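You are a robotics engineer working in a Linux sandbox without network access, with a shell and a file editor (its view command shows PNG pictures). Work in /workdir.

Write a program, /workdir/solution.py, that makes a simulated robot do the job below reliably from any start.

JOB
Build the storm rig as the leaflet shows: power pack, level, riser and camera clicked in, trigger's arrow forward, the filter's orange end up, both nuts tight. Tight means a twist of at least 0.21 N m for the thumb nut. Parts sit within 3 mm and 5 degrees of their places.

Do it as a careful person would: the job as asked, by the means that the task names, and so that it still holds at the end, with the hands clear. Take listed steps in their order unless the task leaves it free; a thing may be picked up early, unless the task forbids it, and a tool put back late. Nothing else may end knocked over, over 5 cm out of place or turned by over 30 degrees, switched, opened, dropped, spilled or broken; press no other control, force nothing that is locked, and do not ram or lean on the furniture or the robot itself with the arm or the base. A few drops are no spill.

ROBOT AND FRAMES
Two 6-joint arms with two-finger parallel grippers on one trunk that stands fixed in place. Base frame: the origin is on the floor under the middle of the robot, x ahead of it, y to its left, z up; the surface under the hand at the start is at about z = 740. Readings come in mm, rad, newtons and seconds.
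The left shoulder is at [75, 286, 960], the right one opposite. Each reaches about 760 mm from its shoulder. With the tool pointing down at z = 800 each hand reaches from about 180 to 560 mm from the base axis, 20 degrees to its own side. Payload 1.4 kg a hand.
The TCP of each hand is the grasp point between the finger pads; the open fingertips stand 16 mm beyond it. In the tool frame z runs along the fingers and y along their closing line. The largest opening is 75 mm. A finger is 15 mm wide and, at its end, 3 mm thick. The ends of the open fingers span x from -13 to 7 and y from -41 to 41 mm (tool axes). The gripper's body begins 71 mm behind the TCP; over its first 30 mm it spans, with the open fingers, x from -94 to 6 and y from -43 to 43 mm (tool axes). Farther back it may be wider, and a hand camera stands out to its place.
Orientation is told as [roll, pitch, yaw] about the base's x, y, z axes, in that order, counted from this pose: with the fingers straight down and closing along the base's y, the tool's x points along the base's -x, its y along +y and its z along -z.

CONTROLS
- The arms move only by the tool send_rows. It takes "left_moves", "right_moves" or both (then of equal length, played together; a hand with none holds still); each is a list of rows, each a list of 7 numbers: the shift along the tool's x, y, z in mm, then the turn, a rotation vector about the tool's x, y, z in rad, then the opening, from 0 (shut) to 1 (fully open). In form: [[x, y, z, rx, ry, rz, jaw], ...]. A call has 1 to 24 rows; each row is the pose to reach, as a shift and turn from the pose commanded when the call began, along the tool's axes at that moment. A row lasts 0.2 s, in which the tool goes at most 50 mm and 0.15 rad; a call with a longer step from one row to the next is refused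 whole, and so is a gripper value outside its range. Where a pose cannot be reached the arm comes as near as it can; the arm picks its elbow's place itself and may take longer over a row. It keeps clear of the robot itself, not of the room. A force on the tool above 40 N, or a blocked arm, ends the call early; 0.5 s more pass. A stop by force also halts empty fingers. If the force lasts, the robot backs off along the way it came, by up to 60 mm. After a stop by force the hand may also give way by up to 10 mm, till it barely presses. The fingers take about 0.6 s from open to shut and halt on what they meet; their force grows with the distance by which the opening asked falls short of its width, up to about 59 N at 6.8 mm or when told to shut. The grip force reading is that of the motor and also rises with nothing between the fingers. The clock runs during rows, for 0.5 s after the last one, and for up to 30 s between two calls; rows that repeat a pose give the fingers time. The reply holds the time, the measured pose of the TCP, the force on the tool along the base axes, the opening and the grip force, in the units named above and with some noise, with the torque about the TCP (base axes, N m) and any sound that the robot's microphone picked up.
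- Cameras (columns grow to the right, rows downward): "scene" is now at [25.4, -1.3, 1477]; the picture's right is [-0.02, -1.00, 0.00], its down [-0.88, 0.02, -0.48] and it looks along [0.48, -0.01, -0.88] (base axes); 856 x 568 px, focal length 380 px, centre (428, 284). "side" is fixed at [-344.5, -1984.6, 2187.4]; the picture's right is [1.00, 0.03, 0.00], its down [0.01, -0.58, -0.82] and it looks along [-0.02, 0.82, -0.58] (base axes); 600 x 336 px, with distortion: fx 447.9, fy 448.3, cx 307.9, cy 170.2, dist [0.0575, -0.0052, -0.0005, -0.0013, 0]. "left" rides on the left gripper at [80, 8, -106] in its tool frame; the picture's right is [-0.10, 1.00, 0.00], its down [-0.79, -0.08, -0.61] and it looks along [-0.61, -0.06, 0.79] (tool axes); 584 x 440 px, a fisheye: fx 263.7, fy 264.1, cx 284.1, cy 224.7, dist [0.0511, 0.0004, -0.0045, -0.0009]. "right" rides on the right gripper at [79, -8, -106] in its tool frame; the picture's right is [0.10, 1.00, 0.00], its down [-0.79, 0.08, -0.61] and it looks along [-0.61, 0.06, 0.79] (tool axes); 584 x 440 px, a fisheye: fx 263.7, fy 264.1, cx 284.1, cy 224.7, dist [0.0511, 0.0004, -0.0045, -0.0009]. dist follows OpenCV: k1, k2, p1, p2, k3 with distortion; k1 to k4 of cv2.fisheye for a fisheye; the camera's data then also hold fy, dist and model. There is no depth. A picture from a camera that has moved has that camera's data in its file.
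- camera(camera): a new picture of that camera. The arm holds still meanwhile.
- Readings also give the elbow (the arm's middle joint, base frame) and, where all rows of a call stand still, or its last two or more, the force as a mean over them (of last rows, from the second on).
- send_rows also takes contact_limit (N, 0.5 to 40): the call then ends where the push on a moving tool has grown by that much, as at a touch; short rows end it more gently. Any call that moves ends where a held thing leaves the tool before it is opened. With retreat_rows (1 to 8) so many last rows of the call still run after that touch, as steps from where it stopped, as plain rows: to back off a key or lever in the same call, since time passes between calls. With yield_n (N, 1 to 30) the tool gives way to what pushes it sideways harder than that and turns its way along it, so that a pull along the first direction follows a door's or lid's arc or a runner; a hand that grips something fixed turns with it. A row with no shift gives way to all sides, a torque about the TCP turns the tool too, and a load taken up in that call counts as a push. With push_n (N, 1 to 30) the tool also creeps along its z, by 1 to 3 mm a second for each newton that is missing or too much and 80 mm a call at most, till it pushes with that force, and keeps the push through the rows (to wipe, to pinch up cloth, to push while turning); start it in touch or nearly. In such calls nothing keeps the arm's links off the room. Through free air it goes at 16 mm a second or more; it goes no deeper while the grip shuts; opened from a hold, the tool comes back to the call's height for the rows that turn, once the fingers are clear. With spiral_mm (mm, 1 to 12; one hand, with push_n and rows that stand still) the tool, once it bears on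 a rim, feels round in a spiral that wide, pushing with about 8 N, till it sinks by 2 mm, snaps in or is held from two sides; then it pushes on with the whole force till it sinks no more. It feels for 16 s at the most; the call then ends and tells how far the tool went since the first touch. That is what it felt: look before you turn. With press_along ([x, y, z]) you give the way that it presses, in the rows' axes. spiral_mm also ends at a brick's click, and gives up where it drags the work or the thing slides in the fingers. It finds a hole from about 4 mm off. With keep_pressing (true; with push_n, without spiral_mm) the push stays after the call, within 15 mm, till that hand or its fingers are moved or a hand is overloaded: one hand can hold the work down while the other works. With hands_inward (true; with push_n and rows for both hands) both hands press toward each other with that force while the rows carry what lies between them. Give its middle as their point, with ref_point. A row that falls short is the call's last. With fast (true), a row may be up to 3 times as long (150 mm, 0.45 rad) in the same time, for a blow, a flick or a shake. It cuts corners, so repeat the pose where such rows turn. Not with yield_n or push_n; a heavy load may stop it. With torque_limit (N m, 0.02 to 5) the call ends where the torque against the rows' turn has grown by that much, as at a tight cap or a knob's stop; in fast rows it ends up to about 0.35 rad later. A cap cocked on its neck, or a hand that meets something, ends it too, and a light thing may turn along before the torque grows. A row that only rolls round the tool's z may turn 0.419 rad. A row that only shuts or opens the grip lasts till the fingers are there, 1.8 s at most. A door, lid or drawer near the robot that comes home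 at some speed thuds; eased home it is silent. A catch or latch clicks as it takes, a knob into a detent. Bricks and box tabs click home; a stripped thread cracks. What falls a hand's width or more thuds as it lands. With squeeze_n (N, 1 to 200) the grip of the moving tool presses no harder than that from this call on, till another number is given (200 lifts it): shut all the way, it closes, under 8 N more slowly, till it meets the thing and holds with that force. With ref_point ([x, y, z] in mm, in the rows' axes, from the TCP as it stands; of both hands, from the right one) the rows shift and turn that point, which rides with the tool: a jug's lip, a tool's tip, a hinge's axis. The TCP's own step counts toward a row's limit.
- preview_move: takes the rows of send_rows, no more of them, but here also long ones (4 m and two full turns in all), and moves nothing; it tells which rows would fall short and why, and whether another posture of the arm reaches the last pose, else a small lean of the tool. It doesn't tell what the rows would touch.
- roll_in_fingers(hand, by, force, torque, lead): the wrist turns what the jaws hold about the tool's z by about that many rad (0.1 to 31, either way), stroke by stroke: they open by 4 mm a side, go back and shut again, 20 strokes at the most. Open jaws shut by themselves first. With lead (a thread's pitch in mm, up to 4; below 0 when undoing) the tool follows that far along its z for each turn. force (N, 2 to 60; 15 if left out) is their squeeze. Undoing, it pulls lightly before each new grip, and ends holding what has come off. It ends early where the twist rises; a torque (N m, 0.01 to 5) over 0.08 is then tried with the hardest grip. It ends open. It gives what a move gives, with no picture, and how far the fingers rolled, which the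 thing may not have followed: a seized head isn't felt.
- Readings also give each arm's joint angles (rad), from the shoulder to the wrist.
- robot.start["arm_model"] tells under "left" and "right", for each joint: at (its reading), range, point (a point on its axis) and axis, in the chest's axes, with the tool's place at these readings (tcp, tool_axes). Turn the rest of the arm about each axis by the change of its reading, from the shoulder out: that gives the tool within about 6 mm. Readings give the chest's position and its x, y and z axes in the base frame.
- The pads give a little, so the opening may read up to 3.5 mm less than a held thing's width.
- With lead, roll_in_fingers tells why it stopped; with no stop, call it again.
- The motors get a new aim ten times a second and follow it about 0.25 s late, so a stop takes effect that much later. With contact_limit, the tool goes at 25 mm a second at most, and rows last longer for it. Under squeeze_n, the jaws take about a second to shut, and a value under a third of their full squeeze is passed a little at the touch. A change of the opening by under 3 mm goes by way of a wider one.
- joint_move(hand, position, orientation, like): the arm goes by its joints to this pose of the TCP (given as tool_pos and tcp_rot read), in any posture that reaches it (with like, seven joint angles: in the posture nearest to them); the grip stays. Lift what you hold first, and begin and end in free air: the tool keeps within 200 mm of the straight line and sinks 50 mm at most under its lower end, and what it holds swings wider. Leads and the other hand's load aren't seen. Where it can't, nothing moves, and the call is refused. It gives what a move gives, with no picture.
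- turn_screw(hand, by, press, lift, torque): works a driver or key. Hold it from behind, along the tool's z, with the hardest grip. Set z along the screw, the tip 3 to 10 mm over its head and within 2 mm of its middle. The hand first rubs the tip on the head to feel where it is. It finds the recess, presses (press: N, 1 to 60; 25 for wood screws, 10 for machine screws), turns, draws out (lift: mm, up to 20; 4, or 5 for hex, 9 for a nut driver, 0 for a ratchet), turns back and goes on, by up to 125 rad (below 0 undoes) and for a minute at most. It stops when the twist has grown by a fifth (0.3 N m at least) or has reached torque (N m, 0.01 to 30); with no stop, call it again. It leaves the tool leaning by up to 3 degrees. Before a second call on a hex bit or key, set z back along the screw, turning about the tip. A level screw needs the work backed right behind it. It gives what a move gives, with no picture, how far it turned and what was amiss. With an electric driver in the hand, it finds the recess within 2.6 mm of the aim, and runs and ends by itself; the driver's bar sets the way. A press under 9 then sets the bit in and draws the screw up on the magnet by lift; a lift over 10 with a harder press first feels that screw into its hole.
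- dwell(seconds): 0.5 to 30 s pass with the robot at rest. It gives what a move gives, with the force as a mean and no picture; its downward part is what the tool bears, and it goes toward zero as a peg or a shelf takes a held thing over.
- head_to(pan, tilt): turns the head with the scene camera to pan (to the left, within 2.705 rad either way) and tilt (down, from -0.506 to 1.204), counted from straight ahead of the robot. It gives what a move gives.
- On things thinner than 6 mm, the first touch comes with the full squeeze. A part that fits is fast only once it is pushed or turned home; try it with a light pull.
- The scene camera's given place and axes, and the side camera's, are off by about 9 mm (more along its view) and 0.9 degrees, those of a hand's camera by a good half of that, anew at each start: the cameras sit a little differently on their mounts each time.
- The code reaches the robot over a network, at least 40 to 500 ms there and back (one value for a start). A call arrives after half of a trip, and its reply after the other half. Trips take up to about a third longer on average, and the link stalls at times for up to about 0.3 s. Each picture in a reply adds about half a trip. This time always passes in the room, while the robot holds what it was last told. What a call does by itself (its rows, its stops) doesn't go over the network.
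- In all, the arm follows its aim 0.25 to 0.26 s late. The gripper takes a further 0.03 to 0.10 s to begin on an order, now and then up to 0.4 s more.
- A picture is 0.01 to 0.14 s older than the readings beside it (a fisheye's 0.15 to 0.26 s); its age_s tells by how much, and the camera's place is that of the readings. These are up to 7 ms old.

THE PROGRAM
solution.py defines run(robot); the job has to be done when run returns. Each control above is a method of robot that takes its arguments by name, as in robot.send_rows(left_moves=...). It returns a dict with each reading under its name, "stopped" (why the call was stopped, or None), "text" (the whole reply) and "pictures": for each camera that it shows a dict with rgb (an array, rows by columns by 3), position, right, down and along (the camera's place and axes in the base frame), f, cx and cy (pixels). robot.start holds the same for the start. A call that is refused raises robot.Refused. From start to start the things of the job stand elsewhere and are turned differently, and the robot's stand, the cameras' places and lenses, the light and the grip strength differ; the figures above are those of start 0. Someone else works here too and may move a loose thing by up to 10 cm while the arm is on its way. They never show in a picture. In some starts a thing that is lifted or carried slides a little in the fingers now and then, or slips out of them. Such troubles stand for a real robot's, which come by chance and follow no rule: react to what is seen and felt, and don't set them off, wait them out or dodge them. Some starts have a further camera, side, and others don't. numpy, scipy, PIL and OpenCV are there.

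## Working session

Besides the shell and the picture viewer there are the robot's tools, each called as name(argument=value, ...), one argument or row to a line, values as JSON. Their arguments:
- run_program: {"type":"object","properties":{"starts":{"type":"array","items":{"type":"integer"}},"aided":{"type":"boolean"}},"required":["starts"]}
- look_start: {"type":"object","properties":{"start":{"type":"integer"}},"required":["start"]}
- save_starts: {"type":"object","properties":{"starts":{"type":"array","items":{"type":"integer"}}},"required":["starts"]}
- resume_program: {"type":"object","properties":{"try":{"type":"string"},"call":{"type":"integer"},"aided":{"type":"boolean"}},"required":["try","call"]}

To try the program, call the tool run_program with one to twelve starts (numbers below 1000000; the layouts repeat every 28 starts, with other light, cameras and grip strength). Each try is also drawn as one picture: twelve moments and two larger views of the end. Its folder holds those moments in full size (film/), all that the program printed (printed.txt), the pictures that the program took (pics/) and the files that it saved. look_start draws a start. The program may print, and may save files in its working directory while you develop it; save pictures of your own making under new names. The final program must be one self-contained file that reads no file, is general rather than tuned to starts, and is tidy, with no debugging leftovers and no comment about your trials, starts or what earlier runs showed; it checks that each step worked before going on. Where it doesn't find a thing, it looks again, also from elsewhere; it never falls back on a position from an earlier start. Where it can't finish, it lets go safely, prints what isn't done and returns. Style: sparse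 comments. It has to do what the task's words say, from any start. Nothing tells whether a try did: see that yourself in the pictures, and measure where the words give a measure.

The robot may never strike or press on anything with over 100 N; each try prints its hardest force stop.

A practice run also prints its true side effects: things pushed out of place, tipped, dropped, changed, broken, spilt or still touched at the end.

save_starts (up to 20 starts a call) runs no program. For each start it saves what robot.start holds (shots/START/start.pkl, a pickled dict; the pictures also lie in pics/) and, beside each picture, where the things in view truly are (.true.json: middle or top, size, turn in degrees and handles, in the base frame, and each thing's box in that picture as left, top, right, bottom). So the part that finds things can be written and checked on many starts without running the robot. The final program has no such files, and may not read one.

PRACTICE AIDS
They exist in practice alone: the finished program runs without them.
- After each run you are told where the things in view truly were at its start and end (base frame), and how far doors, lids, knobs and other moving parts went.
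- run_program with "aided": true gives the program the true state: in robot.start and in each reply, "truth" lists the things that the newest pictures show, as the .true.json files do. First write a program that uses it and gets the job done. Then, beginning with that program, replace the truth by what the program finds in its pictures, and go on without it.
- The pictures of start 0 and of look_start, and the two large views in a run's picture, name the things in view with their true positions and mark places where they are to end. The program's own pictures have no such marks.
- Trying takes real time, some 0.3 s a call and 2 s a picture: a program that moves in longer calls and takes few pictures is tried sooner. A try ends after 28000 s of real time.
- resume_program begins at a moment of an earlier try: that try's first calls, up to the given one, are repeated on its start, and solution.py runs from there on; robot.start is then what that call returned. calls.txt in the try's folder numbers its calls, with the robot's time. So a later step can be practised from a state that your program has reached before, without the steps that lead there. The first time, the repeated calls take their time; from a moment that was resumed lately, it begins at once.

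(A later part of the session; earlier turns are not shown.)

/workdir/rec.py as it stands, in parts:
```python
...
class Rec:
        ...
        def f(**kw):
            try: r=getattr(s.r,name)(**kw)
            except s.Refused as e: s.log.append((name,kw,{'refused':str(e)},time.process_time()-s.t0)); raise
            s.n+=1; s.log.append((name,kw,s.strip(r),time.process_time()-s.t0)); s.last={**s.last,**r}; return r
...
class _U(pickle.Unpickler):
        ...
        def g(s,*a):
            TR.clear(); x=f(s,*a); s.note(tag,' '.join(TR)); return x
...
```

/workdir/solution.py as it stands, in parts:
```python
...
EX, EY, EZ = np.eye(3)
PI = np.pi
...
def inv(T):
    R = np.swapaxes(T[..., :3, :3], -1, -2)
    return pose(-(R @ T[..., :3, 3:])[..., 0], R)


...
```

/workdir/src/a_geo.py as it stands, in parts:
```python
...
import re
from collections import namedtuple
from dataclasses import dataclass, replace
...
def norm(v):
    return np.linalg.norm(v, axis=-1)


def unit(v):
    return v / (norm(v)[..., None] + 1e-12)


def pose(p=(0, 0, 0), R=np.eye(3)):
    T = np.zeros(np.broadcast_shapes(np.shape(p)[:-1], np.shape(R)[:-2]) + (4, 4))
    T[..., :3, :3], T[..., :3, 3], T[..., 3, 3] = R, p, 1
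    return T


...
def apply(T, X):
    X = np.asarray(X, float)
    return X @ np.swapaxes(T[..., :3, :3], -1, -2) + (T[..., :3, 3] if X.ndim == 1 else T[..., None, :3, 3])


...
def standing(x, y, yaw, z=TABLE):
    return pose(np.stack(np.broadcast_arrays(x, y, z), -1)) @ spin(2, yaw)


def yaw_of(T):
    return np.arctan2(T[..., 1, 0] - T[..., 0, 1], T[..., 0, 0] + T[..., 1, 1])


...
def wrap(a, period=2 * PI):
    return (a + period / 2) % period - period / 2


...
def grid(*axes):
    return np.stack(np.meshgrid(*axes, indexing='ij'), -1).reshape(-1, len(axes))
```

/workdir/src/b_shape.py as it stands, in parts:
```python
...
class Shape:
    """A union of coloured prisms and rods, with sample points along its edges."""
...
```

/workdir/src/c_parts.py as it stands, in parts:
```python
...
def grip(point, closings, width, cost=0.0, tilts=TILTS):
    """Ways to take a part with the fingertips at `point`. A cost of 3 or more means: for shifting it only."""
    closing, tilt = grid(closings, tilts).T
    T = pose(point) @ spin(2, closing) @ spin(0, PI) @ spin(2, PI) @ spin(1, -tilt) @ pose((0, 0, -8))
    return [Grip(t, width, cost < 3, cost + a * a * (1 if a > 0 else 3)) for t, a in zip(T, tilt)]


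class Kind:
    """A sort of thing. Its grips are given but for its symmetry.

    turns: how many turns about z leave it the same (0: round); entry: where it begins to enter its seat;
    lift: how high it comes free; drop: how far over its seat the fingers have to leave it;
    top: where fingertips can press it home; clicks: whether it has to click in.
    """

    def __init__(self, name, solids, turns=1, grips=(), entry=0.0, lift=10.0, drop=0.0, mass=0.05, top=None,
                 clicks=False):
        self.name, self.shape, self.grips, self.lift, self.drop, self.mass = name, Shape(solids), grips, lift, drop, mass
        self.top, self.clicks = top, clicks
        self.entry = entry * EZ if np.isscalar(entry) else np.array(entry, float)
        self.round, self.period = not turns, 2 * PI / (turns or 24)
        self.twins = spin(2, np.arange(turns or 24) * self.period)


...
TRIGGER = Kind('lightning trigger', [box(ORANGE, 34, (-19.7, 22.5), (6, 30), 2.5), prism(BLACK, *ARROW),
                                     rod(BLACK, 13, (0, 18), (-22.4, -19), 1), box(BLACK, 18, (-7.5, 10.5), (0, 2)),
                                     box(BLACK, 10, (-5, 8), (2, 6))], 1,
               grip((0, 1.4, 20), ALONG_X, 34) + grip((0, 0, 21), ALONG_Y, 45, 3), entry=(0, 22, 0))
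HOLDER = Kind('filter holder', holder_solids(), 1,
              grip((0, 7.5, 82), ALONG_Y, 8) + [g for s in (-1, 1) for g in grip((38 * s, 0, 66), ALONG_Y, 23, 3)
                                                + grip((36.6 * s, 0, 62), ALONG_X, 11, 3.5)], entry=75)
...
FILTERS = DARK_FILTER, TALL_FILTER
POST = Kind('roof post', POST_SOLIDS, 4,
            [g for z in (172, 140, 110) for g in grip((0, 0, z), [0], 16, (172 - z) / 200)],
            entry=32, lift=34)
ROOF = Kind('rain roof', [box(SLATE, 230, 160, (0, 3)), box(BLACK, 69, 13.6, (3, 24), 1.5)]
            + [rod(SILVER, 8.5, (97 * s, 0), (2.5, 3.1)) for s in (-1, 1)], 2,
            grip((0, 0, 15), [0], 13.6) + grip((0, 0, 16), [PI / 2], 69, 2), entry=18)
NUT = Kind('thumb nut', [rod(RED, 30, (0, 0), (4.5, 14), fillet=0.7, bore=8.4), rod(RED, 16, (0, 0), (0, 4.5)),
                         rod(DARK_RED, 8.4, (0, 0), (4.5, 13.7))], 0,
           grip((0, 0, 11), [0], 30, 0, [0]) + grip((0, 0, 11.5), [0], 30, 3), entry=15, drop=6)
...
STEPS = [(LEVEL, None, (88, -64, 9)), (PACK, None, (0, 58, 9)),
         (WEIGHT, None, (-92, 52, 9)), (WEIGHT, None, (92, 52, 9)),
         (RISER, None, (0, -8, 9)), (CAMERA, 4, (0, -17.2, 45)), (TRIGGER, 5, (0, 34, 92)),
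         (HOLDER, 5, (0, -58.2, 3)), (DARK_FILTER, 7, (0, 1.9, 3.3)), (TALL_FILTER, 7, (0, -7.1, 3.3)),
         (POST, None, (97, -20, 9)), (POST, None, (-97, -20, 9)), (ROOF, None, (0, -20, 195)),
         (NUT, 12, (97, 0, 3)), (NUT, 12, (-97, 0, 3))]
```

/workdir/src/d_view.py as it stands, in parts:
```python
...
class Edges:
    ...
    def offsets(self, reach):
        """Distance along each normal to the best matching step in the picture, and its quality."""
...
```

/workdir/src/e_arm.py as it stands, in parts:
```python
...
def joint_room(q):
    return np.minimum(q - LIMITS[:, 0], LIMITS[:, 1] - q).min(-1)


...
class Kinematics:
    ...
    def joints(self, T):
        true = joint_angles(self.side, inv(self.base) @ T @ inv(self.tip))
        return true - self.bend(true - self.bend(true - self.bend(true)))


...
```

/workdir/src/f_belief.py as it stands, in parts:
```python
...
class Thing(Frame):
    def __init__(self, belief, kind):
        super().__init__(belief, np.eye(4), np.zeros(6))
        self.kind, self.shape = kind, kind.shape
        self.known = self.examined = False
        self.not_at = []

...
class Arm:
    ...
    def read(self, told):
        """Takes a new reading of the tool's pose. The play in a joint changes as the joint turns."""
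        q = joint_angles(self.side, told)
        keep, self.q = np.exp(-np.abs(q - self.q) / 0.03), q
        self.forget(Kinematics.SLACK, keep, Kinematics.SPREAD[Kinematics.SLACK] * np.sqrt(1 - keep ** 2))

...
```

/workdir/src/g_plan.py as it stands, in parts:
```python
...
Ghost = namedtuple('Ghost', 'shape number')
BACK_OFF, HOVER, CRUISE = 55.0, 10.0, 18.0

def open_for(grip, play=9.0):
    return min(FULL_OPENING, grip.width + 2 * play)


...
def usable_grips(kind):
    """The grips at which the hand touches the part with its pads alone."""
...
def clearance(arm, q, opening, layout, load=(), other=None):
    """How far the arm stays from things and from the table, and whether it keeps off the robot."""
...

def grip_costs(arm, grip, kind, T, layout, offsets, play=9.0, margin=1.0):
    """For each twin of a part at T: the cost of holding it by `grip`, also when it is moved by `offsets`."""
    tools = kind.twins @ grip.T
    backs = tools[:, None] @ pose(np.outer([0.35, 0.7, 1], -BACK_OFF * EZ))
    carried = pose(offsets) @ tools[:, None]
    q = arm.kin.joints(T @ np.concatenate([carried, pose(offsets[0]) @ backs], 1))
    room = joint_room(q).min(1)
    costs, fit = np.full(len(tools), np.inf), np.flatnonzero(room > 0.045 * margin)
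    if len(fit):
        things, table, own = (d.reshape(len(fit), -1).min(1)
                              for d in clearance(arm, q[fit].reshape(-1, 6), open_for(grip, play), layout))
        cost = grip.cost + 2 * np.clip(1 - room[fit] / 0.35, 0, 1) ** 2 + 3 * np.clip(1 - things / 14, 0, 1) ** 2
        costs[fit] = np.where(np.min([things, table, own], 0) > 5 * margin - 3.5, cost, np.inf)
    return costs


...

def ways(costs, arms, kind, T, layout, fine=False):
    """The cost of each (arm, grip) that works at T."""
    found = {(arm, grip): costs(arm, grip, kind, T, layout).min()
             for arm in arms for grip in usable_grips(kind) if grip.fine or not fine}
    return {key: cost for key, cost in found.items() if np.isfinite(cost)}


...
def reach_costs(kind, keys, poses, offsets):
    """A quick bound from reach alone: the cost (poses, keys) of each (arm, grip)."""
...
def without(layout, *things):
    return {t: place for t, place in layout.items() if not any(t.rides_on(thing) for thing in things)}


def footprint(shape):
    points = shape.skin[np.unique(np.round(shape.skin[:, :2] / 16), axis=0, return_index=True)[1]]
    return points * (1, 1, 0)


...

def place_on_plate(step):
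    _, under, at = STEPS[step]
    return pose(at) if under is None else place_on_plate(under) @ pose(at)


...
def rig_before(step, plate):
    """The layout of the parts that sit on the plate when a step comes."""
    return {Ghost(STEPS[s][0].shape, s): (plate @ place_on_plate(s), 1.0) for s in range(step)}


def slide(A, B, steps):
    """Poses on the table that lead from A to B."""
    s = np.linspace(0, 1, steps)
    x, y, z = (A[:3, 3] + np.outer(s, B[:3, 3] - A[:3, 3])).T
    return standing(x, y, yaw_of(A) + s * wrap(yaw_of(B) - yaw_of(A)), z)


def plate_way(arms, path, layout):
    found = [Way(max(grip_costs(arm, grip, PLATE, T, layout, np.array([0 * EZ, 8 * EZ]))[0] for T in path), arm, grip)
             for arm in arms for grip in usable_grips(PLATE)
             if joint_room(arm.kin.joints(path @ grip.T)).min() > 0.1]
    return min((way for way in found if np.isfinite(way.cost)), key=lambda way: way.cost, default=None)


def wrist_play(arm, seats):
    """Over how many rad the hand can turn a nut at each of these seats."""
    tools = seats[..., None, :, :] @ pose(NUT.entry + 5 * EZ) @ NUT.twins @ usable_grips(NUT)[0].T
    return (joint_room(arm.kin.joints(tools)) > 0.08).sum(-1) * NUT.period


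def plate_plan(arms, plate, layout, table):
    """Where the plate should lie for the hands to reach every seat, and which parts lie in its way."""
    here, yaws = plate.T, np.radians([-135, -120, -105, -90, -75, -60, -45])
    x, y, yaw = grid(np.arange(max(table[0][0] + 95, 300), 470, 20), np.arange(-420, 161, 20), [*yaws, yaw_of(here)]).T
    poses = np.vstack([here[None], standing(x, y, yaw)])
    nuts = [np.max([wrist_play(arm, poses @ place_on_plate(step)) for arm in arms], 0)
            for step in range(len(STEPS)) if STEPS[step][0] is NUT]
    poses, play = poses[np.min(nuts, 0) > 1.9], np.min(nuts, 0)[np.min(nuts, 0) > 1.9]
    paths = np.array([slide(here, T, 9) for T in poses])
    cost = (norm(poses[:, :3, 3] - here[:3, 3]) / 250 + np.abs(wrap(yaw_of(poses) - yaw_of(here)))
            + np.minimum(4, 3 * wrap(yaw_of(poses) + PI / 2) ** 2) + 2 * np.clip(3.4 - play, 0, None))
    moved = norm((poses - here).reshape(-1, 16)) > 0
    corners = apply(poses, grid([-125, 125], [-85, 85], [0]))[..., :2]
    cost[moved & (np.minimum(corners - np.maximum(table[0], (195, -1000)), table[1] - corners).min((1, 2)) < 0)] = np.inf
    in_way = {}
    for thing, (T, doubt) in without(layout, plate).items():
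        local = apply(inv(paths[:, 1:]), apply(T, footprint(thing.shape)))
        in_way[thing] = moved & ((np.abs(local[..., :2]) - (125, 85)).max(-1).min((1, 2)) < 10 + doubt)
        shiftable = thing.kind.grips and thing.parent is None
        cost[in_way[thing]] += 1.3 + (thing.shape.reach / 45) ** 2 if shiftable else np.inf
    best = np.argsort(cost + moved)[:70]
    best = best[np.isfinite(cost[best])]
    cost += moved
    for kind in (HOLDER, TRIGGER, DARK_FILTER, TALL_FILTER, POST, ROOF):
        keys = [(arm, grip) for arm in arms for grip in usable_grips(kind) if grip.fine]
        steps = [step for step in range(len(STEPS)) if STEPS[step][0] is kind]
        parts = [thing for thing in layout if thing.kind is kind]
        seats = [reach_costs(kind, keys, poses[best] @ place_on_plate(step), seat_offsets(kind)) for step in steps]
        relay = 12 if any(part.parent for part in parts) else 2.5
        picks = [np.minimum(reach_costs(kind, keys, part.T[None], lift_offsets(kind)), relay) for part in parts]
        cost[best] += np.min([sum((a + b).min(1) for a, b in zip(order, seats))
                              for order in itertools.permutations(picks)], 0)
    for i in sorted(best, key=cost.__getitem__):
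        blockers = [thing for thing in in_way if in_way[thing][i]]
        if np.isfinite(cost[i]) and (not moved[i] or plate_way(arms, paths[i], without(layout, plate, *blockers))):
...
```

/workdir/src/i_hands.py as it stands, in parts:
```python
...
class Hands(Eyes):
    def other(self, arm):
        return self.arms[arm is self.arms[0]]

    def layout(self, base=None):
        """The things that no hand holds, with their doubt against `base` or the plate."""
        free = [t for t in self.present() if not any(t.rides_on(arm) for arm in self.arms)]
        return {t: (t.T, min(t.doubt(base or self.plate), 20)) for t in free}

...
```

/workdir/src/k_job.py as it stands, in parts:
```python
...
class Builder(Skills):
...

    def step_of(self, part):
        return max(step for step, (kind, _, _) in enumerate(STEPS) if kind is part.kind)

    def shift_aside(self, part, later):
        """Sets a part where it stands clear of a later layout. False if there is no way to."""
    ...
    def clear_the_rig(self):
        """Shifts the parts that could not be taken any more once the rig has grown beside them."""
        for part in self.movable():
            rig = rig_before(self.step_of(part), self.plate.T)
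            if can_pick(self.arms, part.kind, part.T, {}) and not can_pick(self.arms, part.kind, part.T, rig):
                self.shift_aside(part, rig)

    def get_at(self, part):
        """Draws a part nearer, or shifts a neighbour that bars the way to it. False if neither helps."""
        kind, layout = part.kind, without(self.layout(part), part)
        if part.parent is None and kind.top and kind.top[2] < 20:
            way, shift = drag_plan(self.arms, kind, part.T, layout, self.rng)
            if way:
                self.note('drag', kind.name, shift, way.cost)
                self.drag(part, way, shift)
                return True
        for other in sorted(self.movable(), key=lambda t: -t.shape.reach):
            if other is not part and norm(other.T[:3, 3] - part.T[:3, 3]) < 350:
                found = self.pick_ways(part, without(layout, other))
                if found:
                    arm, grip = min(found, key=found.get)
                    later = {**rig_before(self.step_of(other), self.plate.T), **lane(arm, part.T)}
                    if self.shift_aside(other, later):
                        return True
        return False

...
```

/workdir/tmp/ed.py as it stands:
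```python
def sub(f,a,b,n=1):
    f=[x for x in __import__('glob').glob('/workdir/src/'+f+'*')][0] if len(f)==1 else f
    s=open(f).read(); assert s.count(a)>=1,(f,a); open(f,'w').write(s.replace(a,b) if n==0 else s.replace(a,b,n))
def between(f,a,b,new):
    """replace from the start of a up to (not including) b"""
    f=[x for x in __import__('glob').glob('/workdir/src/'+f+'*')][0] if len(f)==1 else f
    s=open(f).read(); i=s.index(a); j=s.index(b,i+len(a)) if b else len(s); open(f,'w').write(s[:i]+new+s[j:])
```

```bash
cd /workdir && cat > tmp/e1.py <<'E'
exec(open('tmp/ed.py').read())
sub('a',"from collections import namedtuple","from collections import Counter, namedtuple")
# ---- parts
sub('c',"""        self.name, self.shape, self.grips, self.lift, self.drop, self.mass = name, Shape(solids), grips, lift, drop, mass
        self.top, self.clicks = top, clicks
""","""        self.name, self.shape, self.mass, self.top, self.clicks = name, Shape(solids), mass, top, clicks
        self.grips = [replace(g, cost=g.cost + 2 * (not shows_foot(g))) for g in grips]
        self.lift, self.drop = lift, drop
""")
sub('c',"class Kind:",'''def shows_foot(grip):
    x, _, z = inv(grip.T)[:3, 3] - (80, 0, -106)
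    return x < 0.04 * z


class Kind:''')
sub('f',"self.not_at = []","self.not_at, self.setbacks = [], Counter()")
# ---- plan
between('g','def grip_costs(','def ways(','''def grip_costs(arm, grip, kind, T, layout, offsets, play=9.0, margin=1.0, back=BACK_OFF):
    """For each twin of a part at T: the cost of holding it by `grip`, also when it is moved by `offsets`."""
    tools = kind.twins @ grip.T
    backs = tools[:, None] @ pose(np.outer([0.35, 0.7, 1], -back * EZ))
    carried = pose(offsets) @ tools[:, None]
    q = arm.kin.joints(T @ np.concatenate([carried, pose(offsets[0]) @ backs], 1))
    room = joint_room(q).min(1)
    costs, fit = np.full(len(tools), np.inf), np.flatnonzero(room > 0.045 * margin)
    if len(fit):
        things, table, own = (d.reshape(len(fit), -1).min(1)
                              for d in clearance(arm, q[fit].reshape(-1, 6), open_for(grip, play), layout))
        cost = grip.cost + 2 * np.clip(1 - room[fit] / 0.35, 0, 1) ** 2 + 3 * np.clip(1 - things / 14, 0, 1) ** 2
        costs[fit] = np.where(np.min([things, table, own], 0) > 5 * margin - 3.5, cost, np.inf)
    return costs


def lift_offsets(kind):
    return np.outer([0, 0.5, 1], (kind.lift + HOVER) * EZ)


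def seat_offsets(kind):
    start = kind.entry + HOVER * unit(kind.entry)
    return np.array([kind.drop * EZ, (kind.drop * EZ + start) / 2, start, start + 10 * EZ])


def pick_costs(arm, grip, kind, T, layout, margin=1.0):
    return grip_costs(arm, grip, kind, T, layout, lift_offsets(kind), 9.0, margin)


def seat_costs(arm, grip, kind, T, layout, margin=1.0):
    back = NUT_BACK_OFF if kind is NUT else BACK_OFF
    return grip_costs(arm, grip, kind, T, layout, seat_offsets(kind), 4.0, margin, back)


''')
sub('g',"BACK_OFF, HOVER, CRUISE = 55.0, 10.0, 18.0","BACK_OFF, NUT_BACK_OFF, HOVER, CRUISE = 55.0, 28.0, 10.0, 18.0")
between('g','def wrist_play(',None,'''def wrist_play(arm, seats):
    """Over how many rad the hand can turn a nut at each of these seats, if it can bring one there."""
    tools = pose(seat_offsets(NUT)[[0, -1]])[:, None] @ NUT.twins @ usable_grips(NUT)[0].T
    free = (joint_room(arm.kin.joints(seats[:, None, None] @ tools)) > 0.08).sum(-1)
    return free[:, 0] * (free[:, 1] > 1) * NUT.period


def pairing_cost(picks, seats):
    """The least total cost of taking like parts to their seats. Each entry holds the costs (..., keys)."""
    return np.min([sum((a + b).min(-1) for a, b in zip(order, seats)) for order in itertools.permutations(picks)], 0)


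def reach_bound(arms, poses, layout):
    """For each pose of the plate: what reach alone adds to the cost of the later steps."""
    cost = 0
    for kind in (HOLDER, TRIGGER, *FILTERS, POST, ROOF):
        keys = [(arm, grip) for arm in arms for grip in usable_grips(kind) if grip.fine]
        seats = [reach_costs(kind, keys, poses @ place_on_plate(step), seat_offsets(kind)) for step in steps_of(kind)]
        picks = [np.minimum(reach_costs(kind, keys, part.T[None], lift_offsets(kind)), 50 if part.parent else 2.5)
                 for part in layout if part.kind is kind]
        cost = cost + pairing_cost(picks, seats)
    return cost


def racked_cost(arms, T, layout):
    """The cost of the parts that go from their stands to the plate at T, since they cannot be set down on the way."""
    cost, fixed = 0, {thing: place for thing, place in layout.items() if thing.parent or not thing.kind.grips}
    for kind in (*FILTERS, POST):
        keys = [(arm, grip) for arm in arms for grip in usable_grips(kind)]
        picks = [ways(pick_costs, arms, kind, part.T, without(fixed, part)) for part in layout if part.kind is kind]
        seats = [ways(seat_costs, arms, kind, T @ place_on_plate(step), rig_before(step, T)) for step in steps_of(kind)]
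        cost += pairing_cost(*([np.array([found.get(key, 25) for key in keys]) for found in side] for side in (picks, seats)))
    return cost


def plate_plan(arms, plate, layout, table):
    """Where the plate should lie for the hands to reach every seat, and which parts lie in its way."""
    here, yaws = plate.T, np.radians([-135, -120, -105, -90, -75, -60, -45])
    x, y, yaw = grid(np.arange(max(table[0][0] + 95, 300), 470, 20), np.arange(-420, 161, 20), [*yaws, yaw_of(here)]).T
    poses = np.vstack([here[None], standing(x, y, yaw)])
    play = np.min([np.max([wrist_play(arm, poses @ place_on_plate(step)) for arm in arms], 0) for step in steps_of(NUT)], 0)
    poses, play = poses[play > 1.9], play[play > 1.9]
    paths = np.array([slide(here, T, 9) for T in poses])
    moved = norm((poses - here).reshape(-1, 16)) > 0
    cost = (moved + norm(poses[:, :3, 3] - here[:3, 3]) / 250 + np.abs(wrap(yaw_of(poses) - yaw_of(here)))
            + np.minimum(4, 3 * wrap(yaw_of(poses) + PI / 2) ** 2) + 2 * np.clip(3.4 - play, 0, None))
    corners = apply(poses, grid([-125, 125], [-85, 85], [0]))[..., :2]
    cost[moved & (np.minimum(corners - np.maximum(table[0], (195, -1000)), table[1] - corners).min((1, 2)) < 0)] = np.inf
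    in_way = {}
    for thing, (T, doubt) in without(layout, plate).items():
        local = apply(inv(paths[:, 1:]), apply(T, footprint(thing.shape)))
        in_way[thing] = moved & ((np.abs(local[..., :2]) - (125, 85)).max(-1).min((1, 2)) < 10 + doubt)
        shiftable = thing.kind.grips and thing.parent is None
        cost[in_way[thing]] += 1.3 + (thing.shape.reach / 60) ** 2 if shiftable else np.inf
    index = np.flatnonzero(np.isfinite(cost))
    cost[index] += reach_bound(arms, poses[index], layout)
    found = []
    for i in sorted(index, key=cost.__getitem__)[:150]:
        blockers = [thing for thing in in_way if in_way[thing][i]]
        if not moved[i] or plate_way(arms, paths[i], without(layout, plate, *blockers)):
            found.append((cost[i] + 0.7 * racked_cost(arms, poses[i], layout), poses[i], blockers))
        if len(found) >= 30 or len(found) >= 8 and min(f[0] for f in found) < cost[i] + 12:
            break
    return min(found, key=lambda f: f[0], default=(0, here, []))[1:]
''')
sub('g',"def place_on_plate(step):",'''def steps_of(kind):
    return [step for step, (what, _, _) in enumerate(STEPS) if what is kind]


def place_on_plate(step):''')
sub('k',"""    def step_of(self, part):
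        return max(step for step, (kind, _, _) in enumerate(STEPS) if kind is part.kind)

""","")
sub('k',"self.step_of(part)","steps_of(part.kind)[-1]",0)
sub('k',"self.step_of(other)","steps_of(other.kind)[-1]",0)
E
python tmp/e1.py; grep -n "def insert" -A52 src/j_skills.py | head -70
```

```text
170:    def insert(self, arm, base, at):
171-        """Brings the held part into its seat, which lies at `at` in the frame of `base`."""
172-        part, kind = arm.held, arm.held.kind
173-        twin = self.held_twin(seat_costs, arm, base.T @ at, base)
174-        depth, out = norm(kind.entry), unit(kind.entry)
175-
176-        def tool(distance, up=0.0):
177-            return self.tool_for(arm, base.T @ at @ pose(distance * out + up * EZ) @ twin)
178-
179-        def miss():
180-            return (inv(base.T @ at) @ part.T)[:3, 3]
181-        watch = self.look if kind in FILTERS else self.watch_held
182-        if kind in FILTERS:
183-            self.go(arm, pose(-30 * base.T[:3, 1]) @ tool(depth + HOVER, 10))
184-            self.watch_held(arm, base)
185-            self.reach(arm, tool(depth + HOVER, 10), 3, 10)
186-        else:
187-            self.go(arm, tool(depth + HOVER, 10))
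188-        self.sounds.clear()
189-        watch(arm, base)
190-        self.reach(arm, tool(depth + 6), 1.0, 8)
191-        watch(arm, base)
192-        self.reach(arm, tool(depth + 2.5), 0.6, 4)
193-        watch(arm, base)
194-        self.note('aimed', miss())
195-        self.reach(arm, tool(depth + 2), 0.6, 4)
196-        self.straight(arm, tool(kind.drop - 2), 3, contact_limit=6)
197-        self.note('lowered', miss())
198-        if miss() @ out > max(depth - 3, kind.drop + 3):
199-            self.press(arm, -base.T[:3, :3] @ out, 10, spiral_mm=3)
200-            self.note('spiral', miss())
201-        if not (kind.drop or self.clicked()):
202-            self.press(arm, -base.T[:3, :3] @ out, 12, 8)
203-            self.note('pressed', miss())
204-        watch(arm, base)
205-        self.note('seen', miss())
206-        if kind is NUT and miss()[2] < THREAD + 3:
207-            part.reset(base, raised(at, miss()[2]), SEAT_SPREAD * (2, 2, 2, 1, 1, 0))
208-            arm.held = None
209-            return self.screw(arm, part, base, at)
210-        if miss() @ out > kind.drop + 4 and not self.clicked():
211-            self.reach(arm, tool(depth + HOVER), 3, 8)
212-            raise Setback(f'the {kind.name} did not go home')
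213-        part.reset(base, at @ twin, SEAT_SPREAD + 1.5 * np.r_[out, 0, 0, 0])
214-        self.let_go(arm)
215-        self.look(arm, part)
216-        self.note('left', miss(), self.sounds)
217-        if not self.clicked() if kind.clicks else miss() @ out > 1.5 and kind.top:
218-            self.press_home(arm, part)
219-            self.look(arm, part)
220-            self.note('pressed home', miss(), self.sounds)
221-
222-    def twist_on(self, arm, reply):
```

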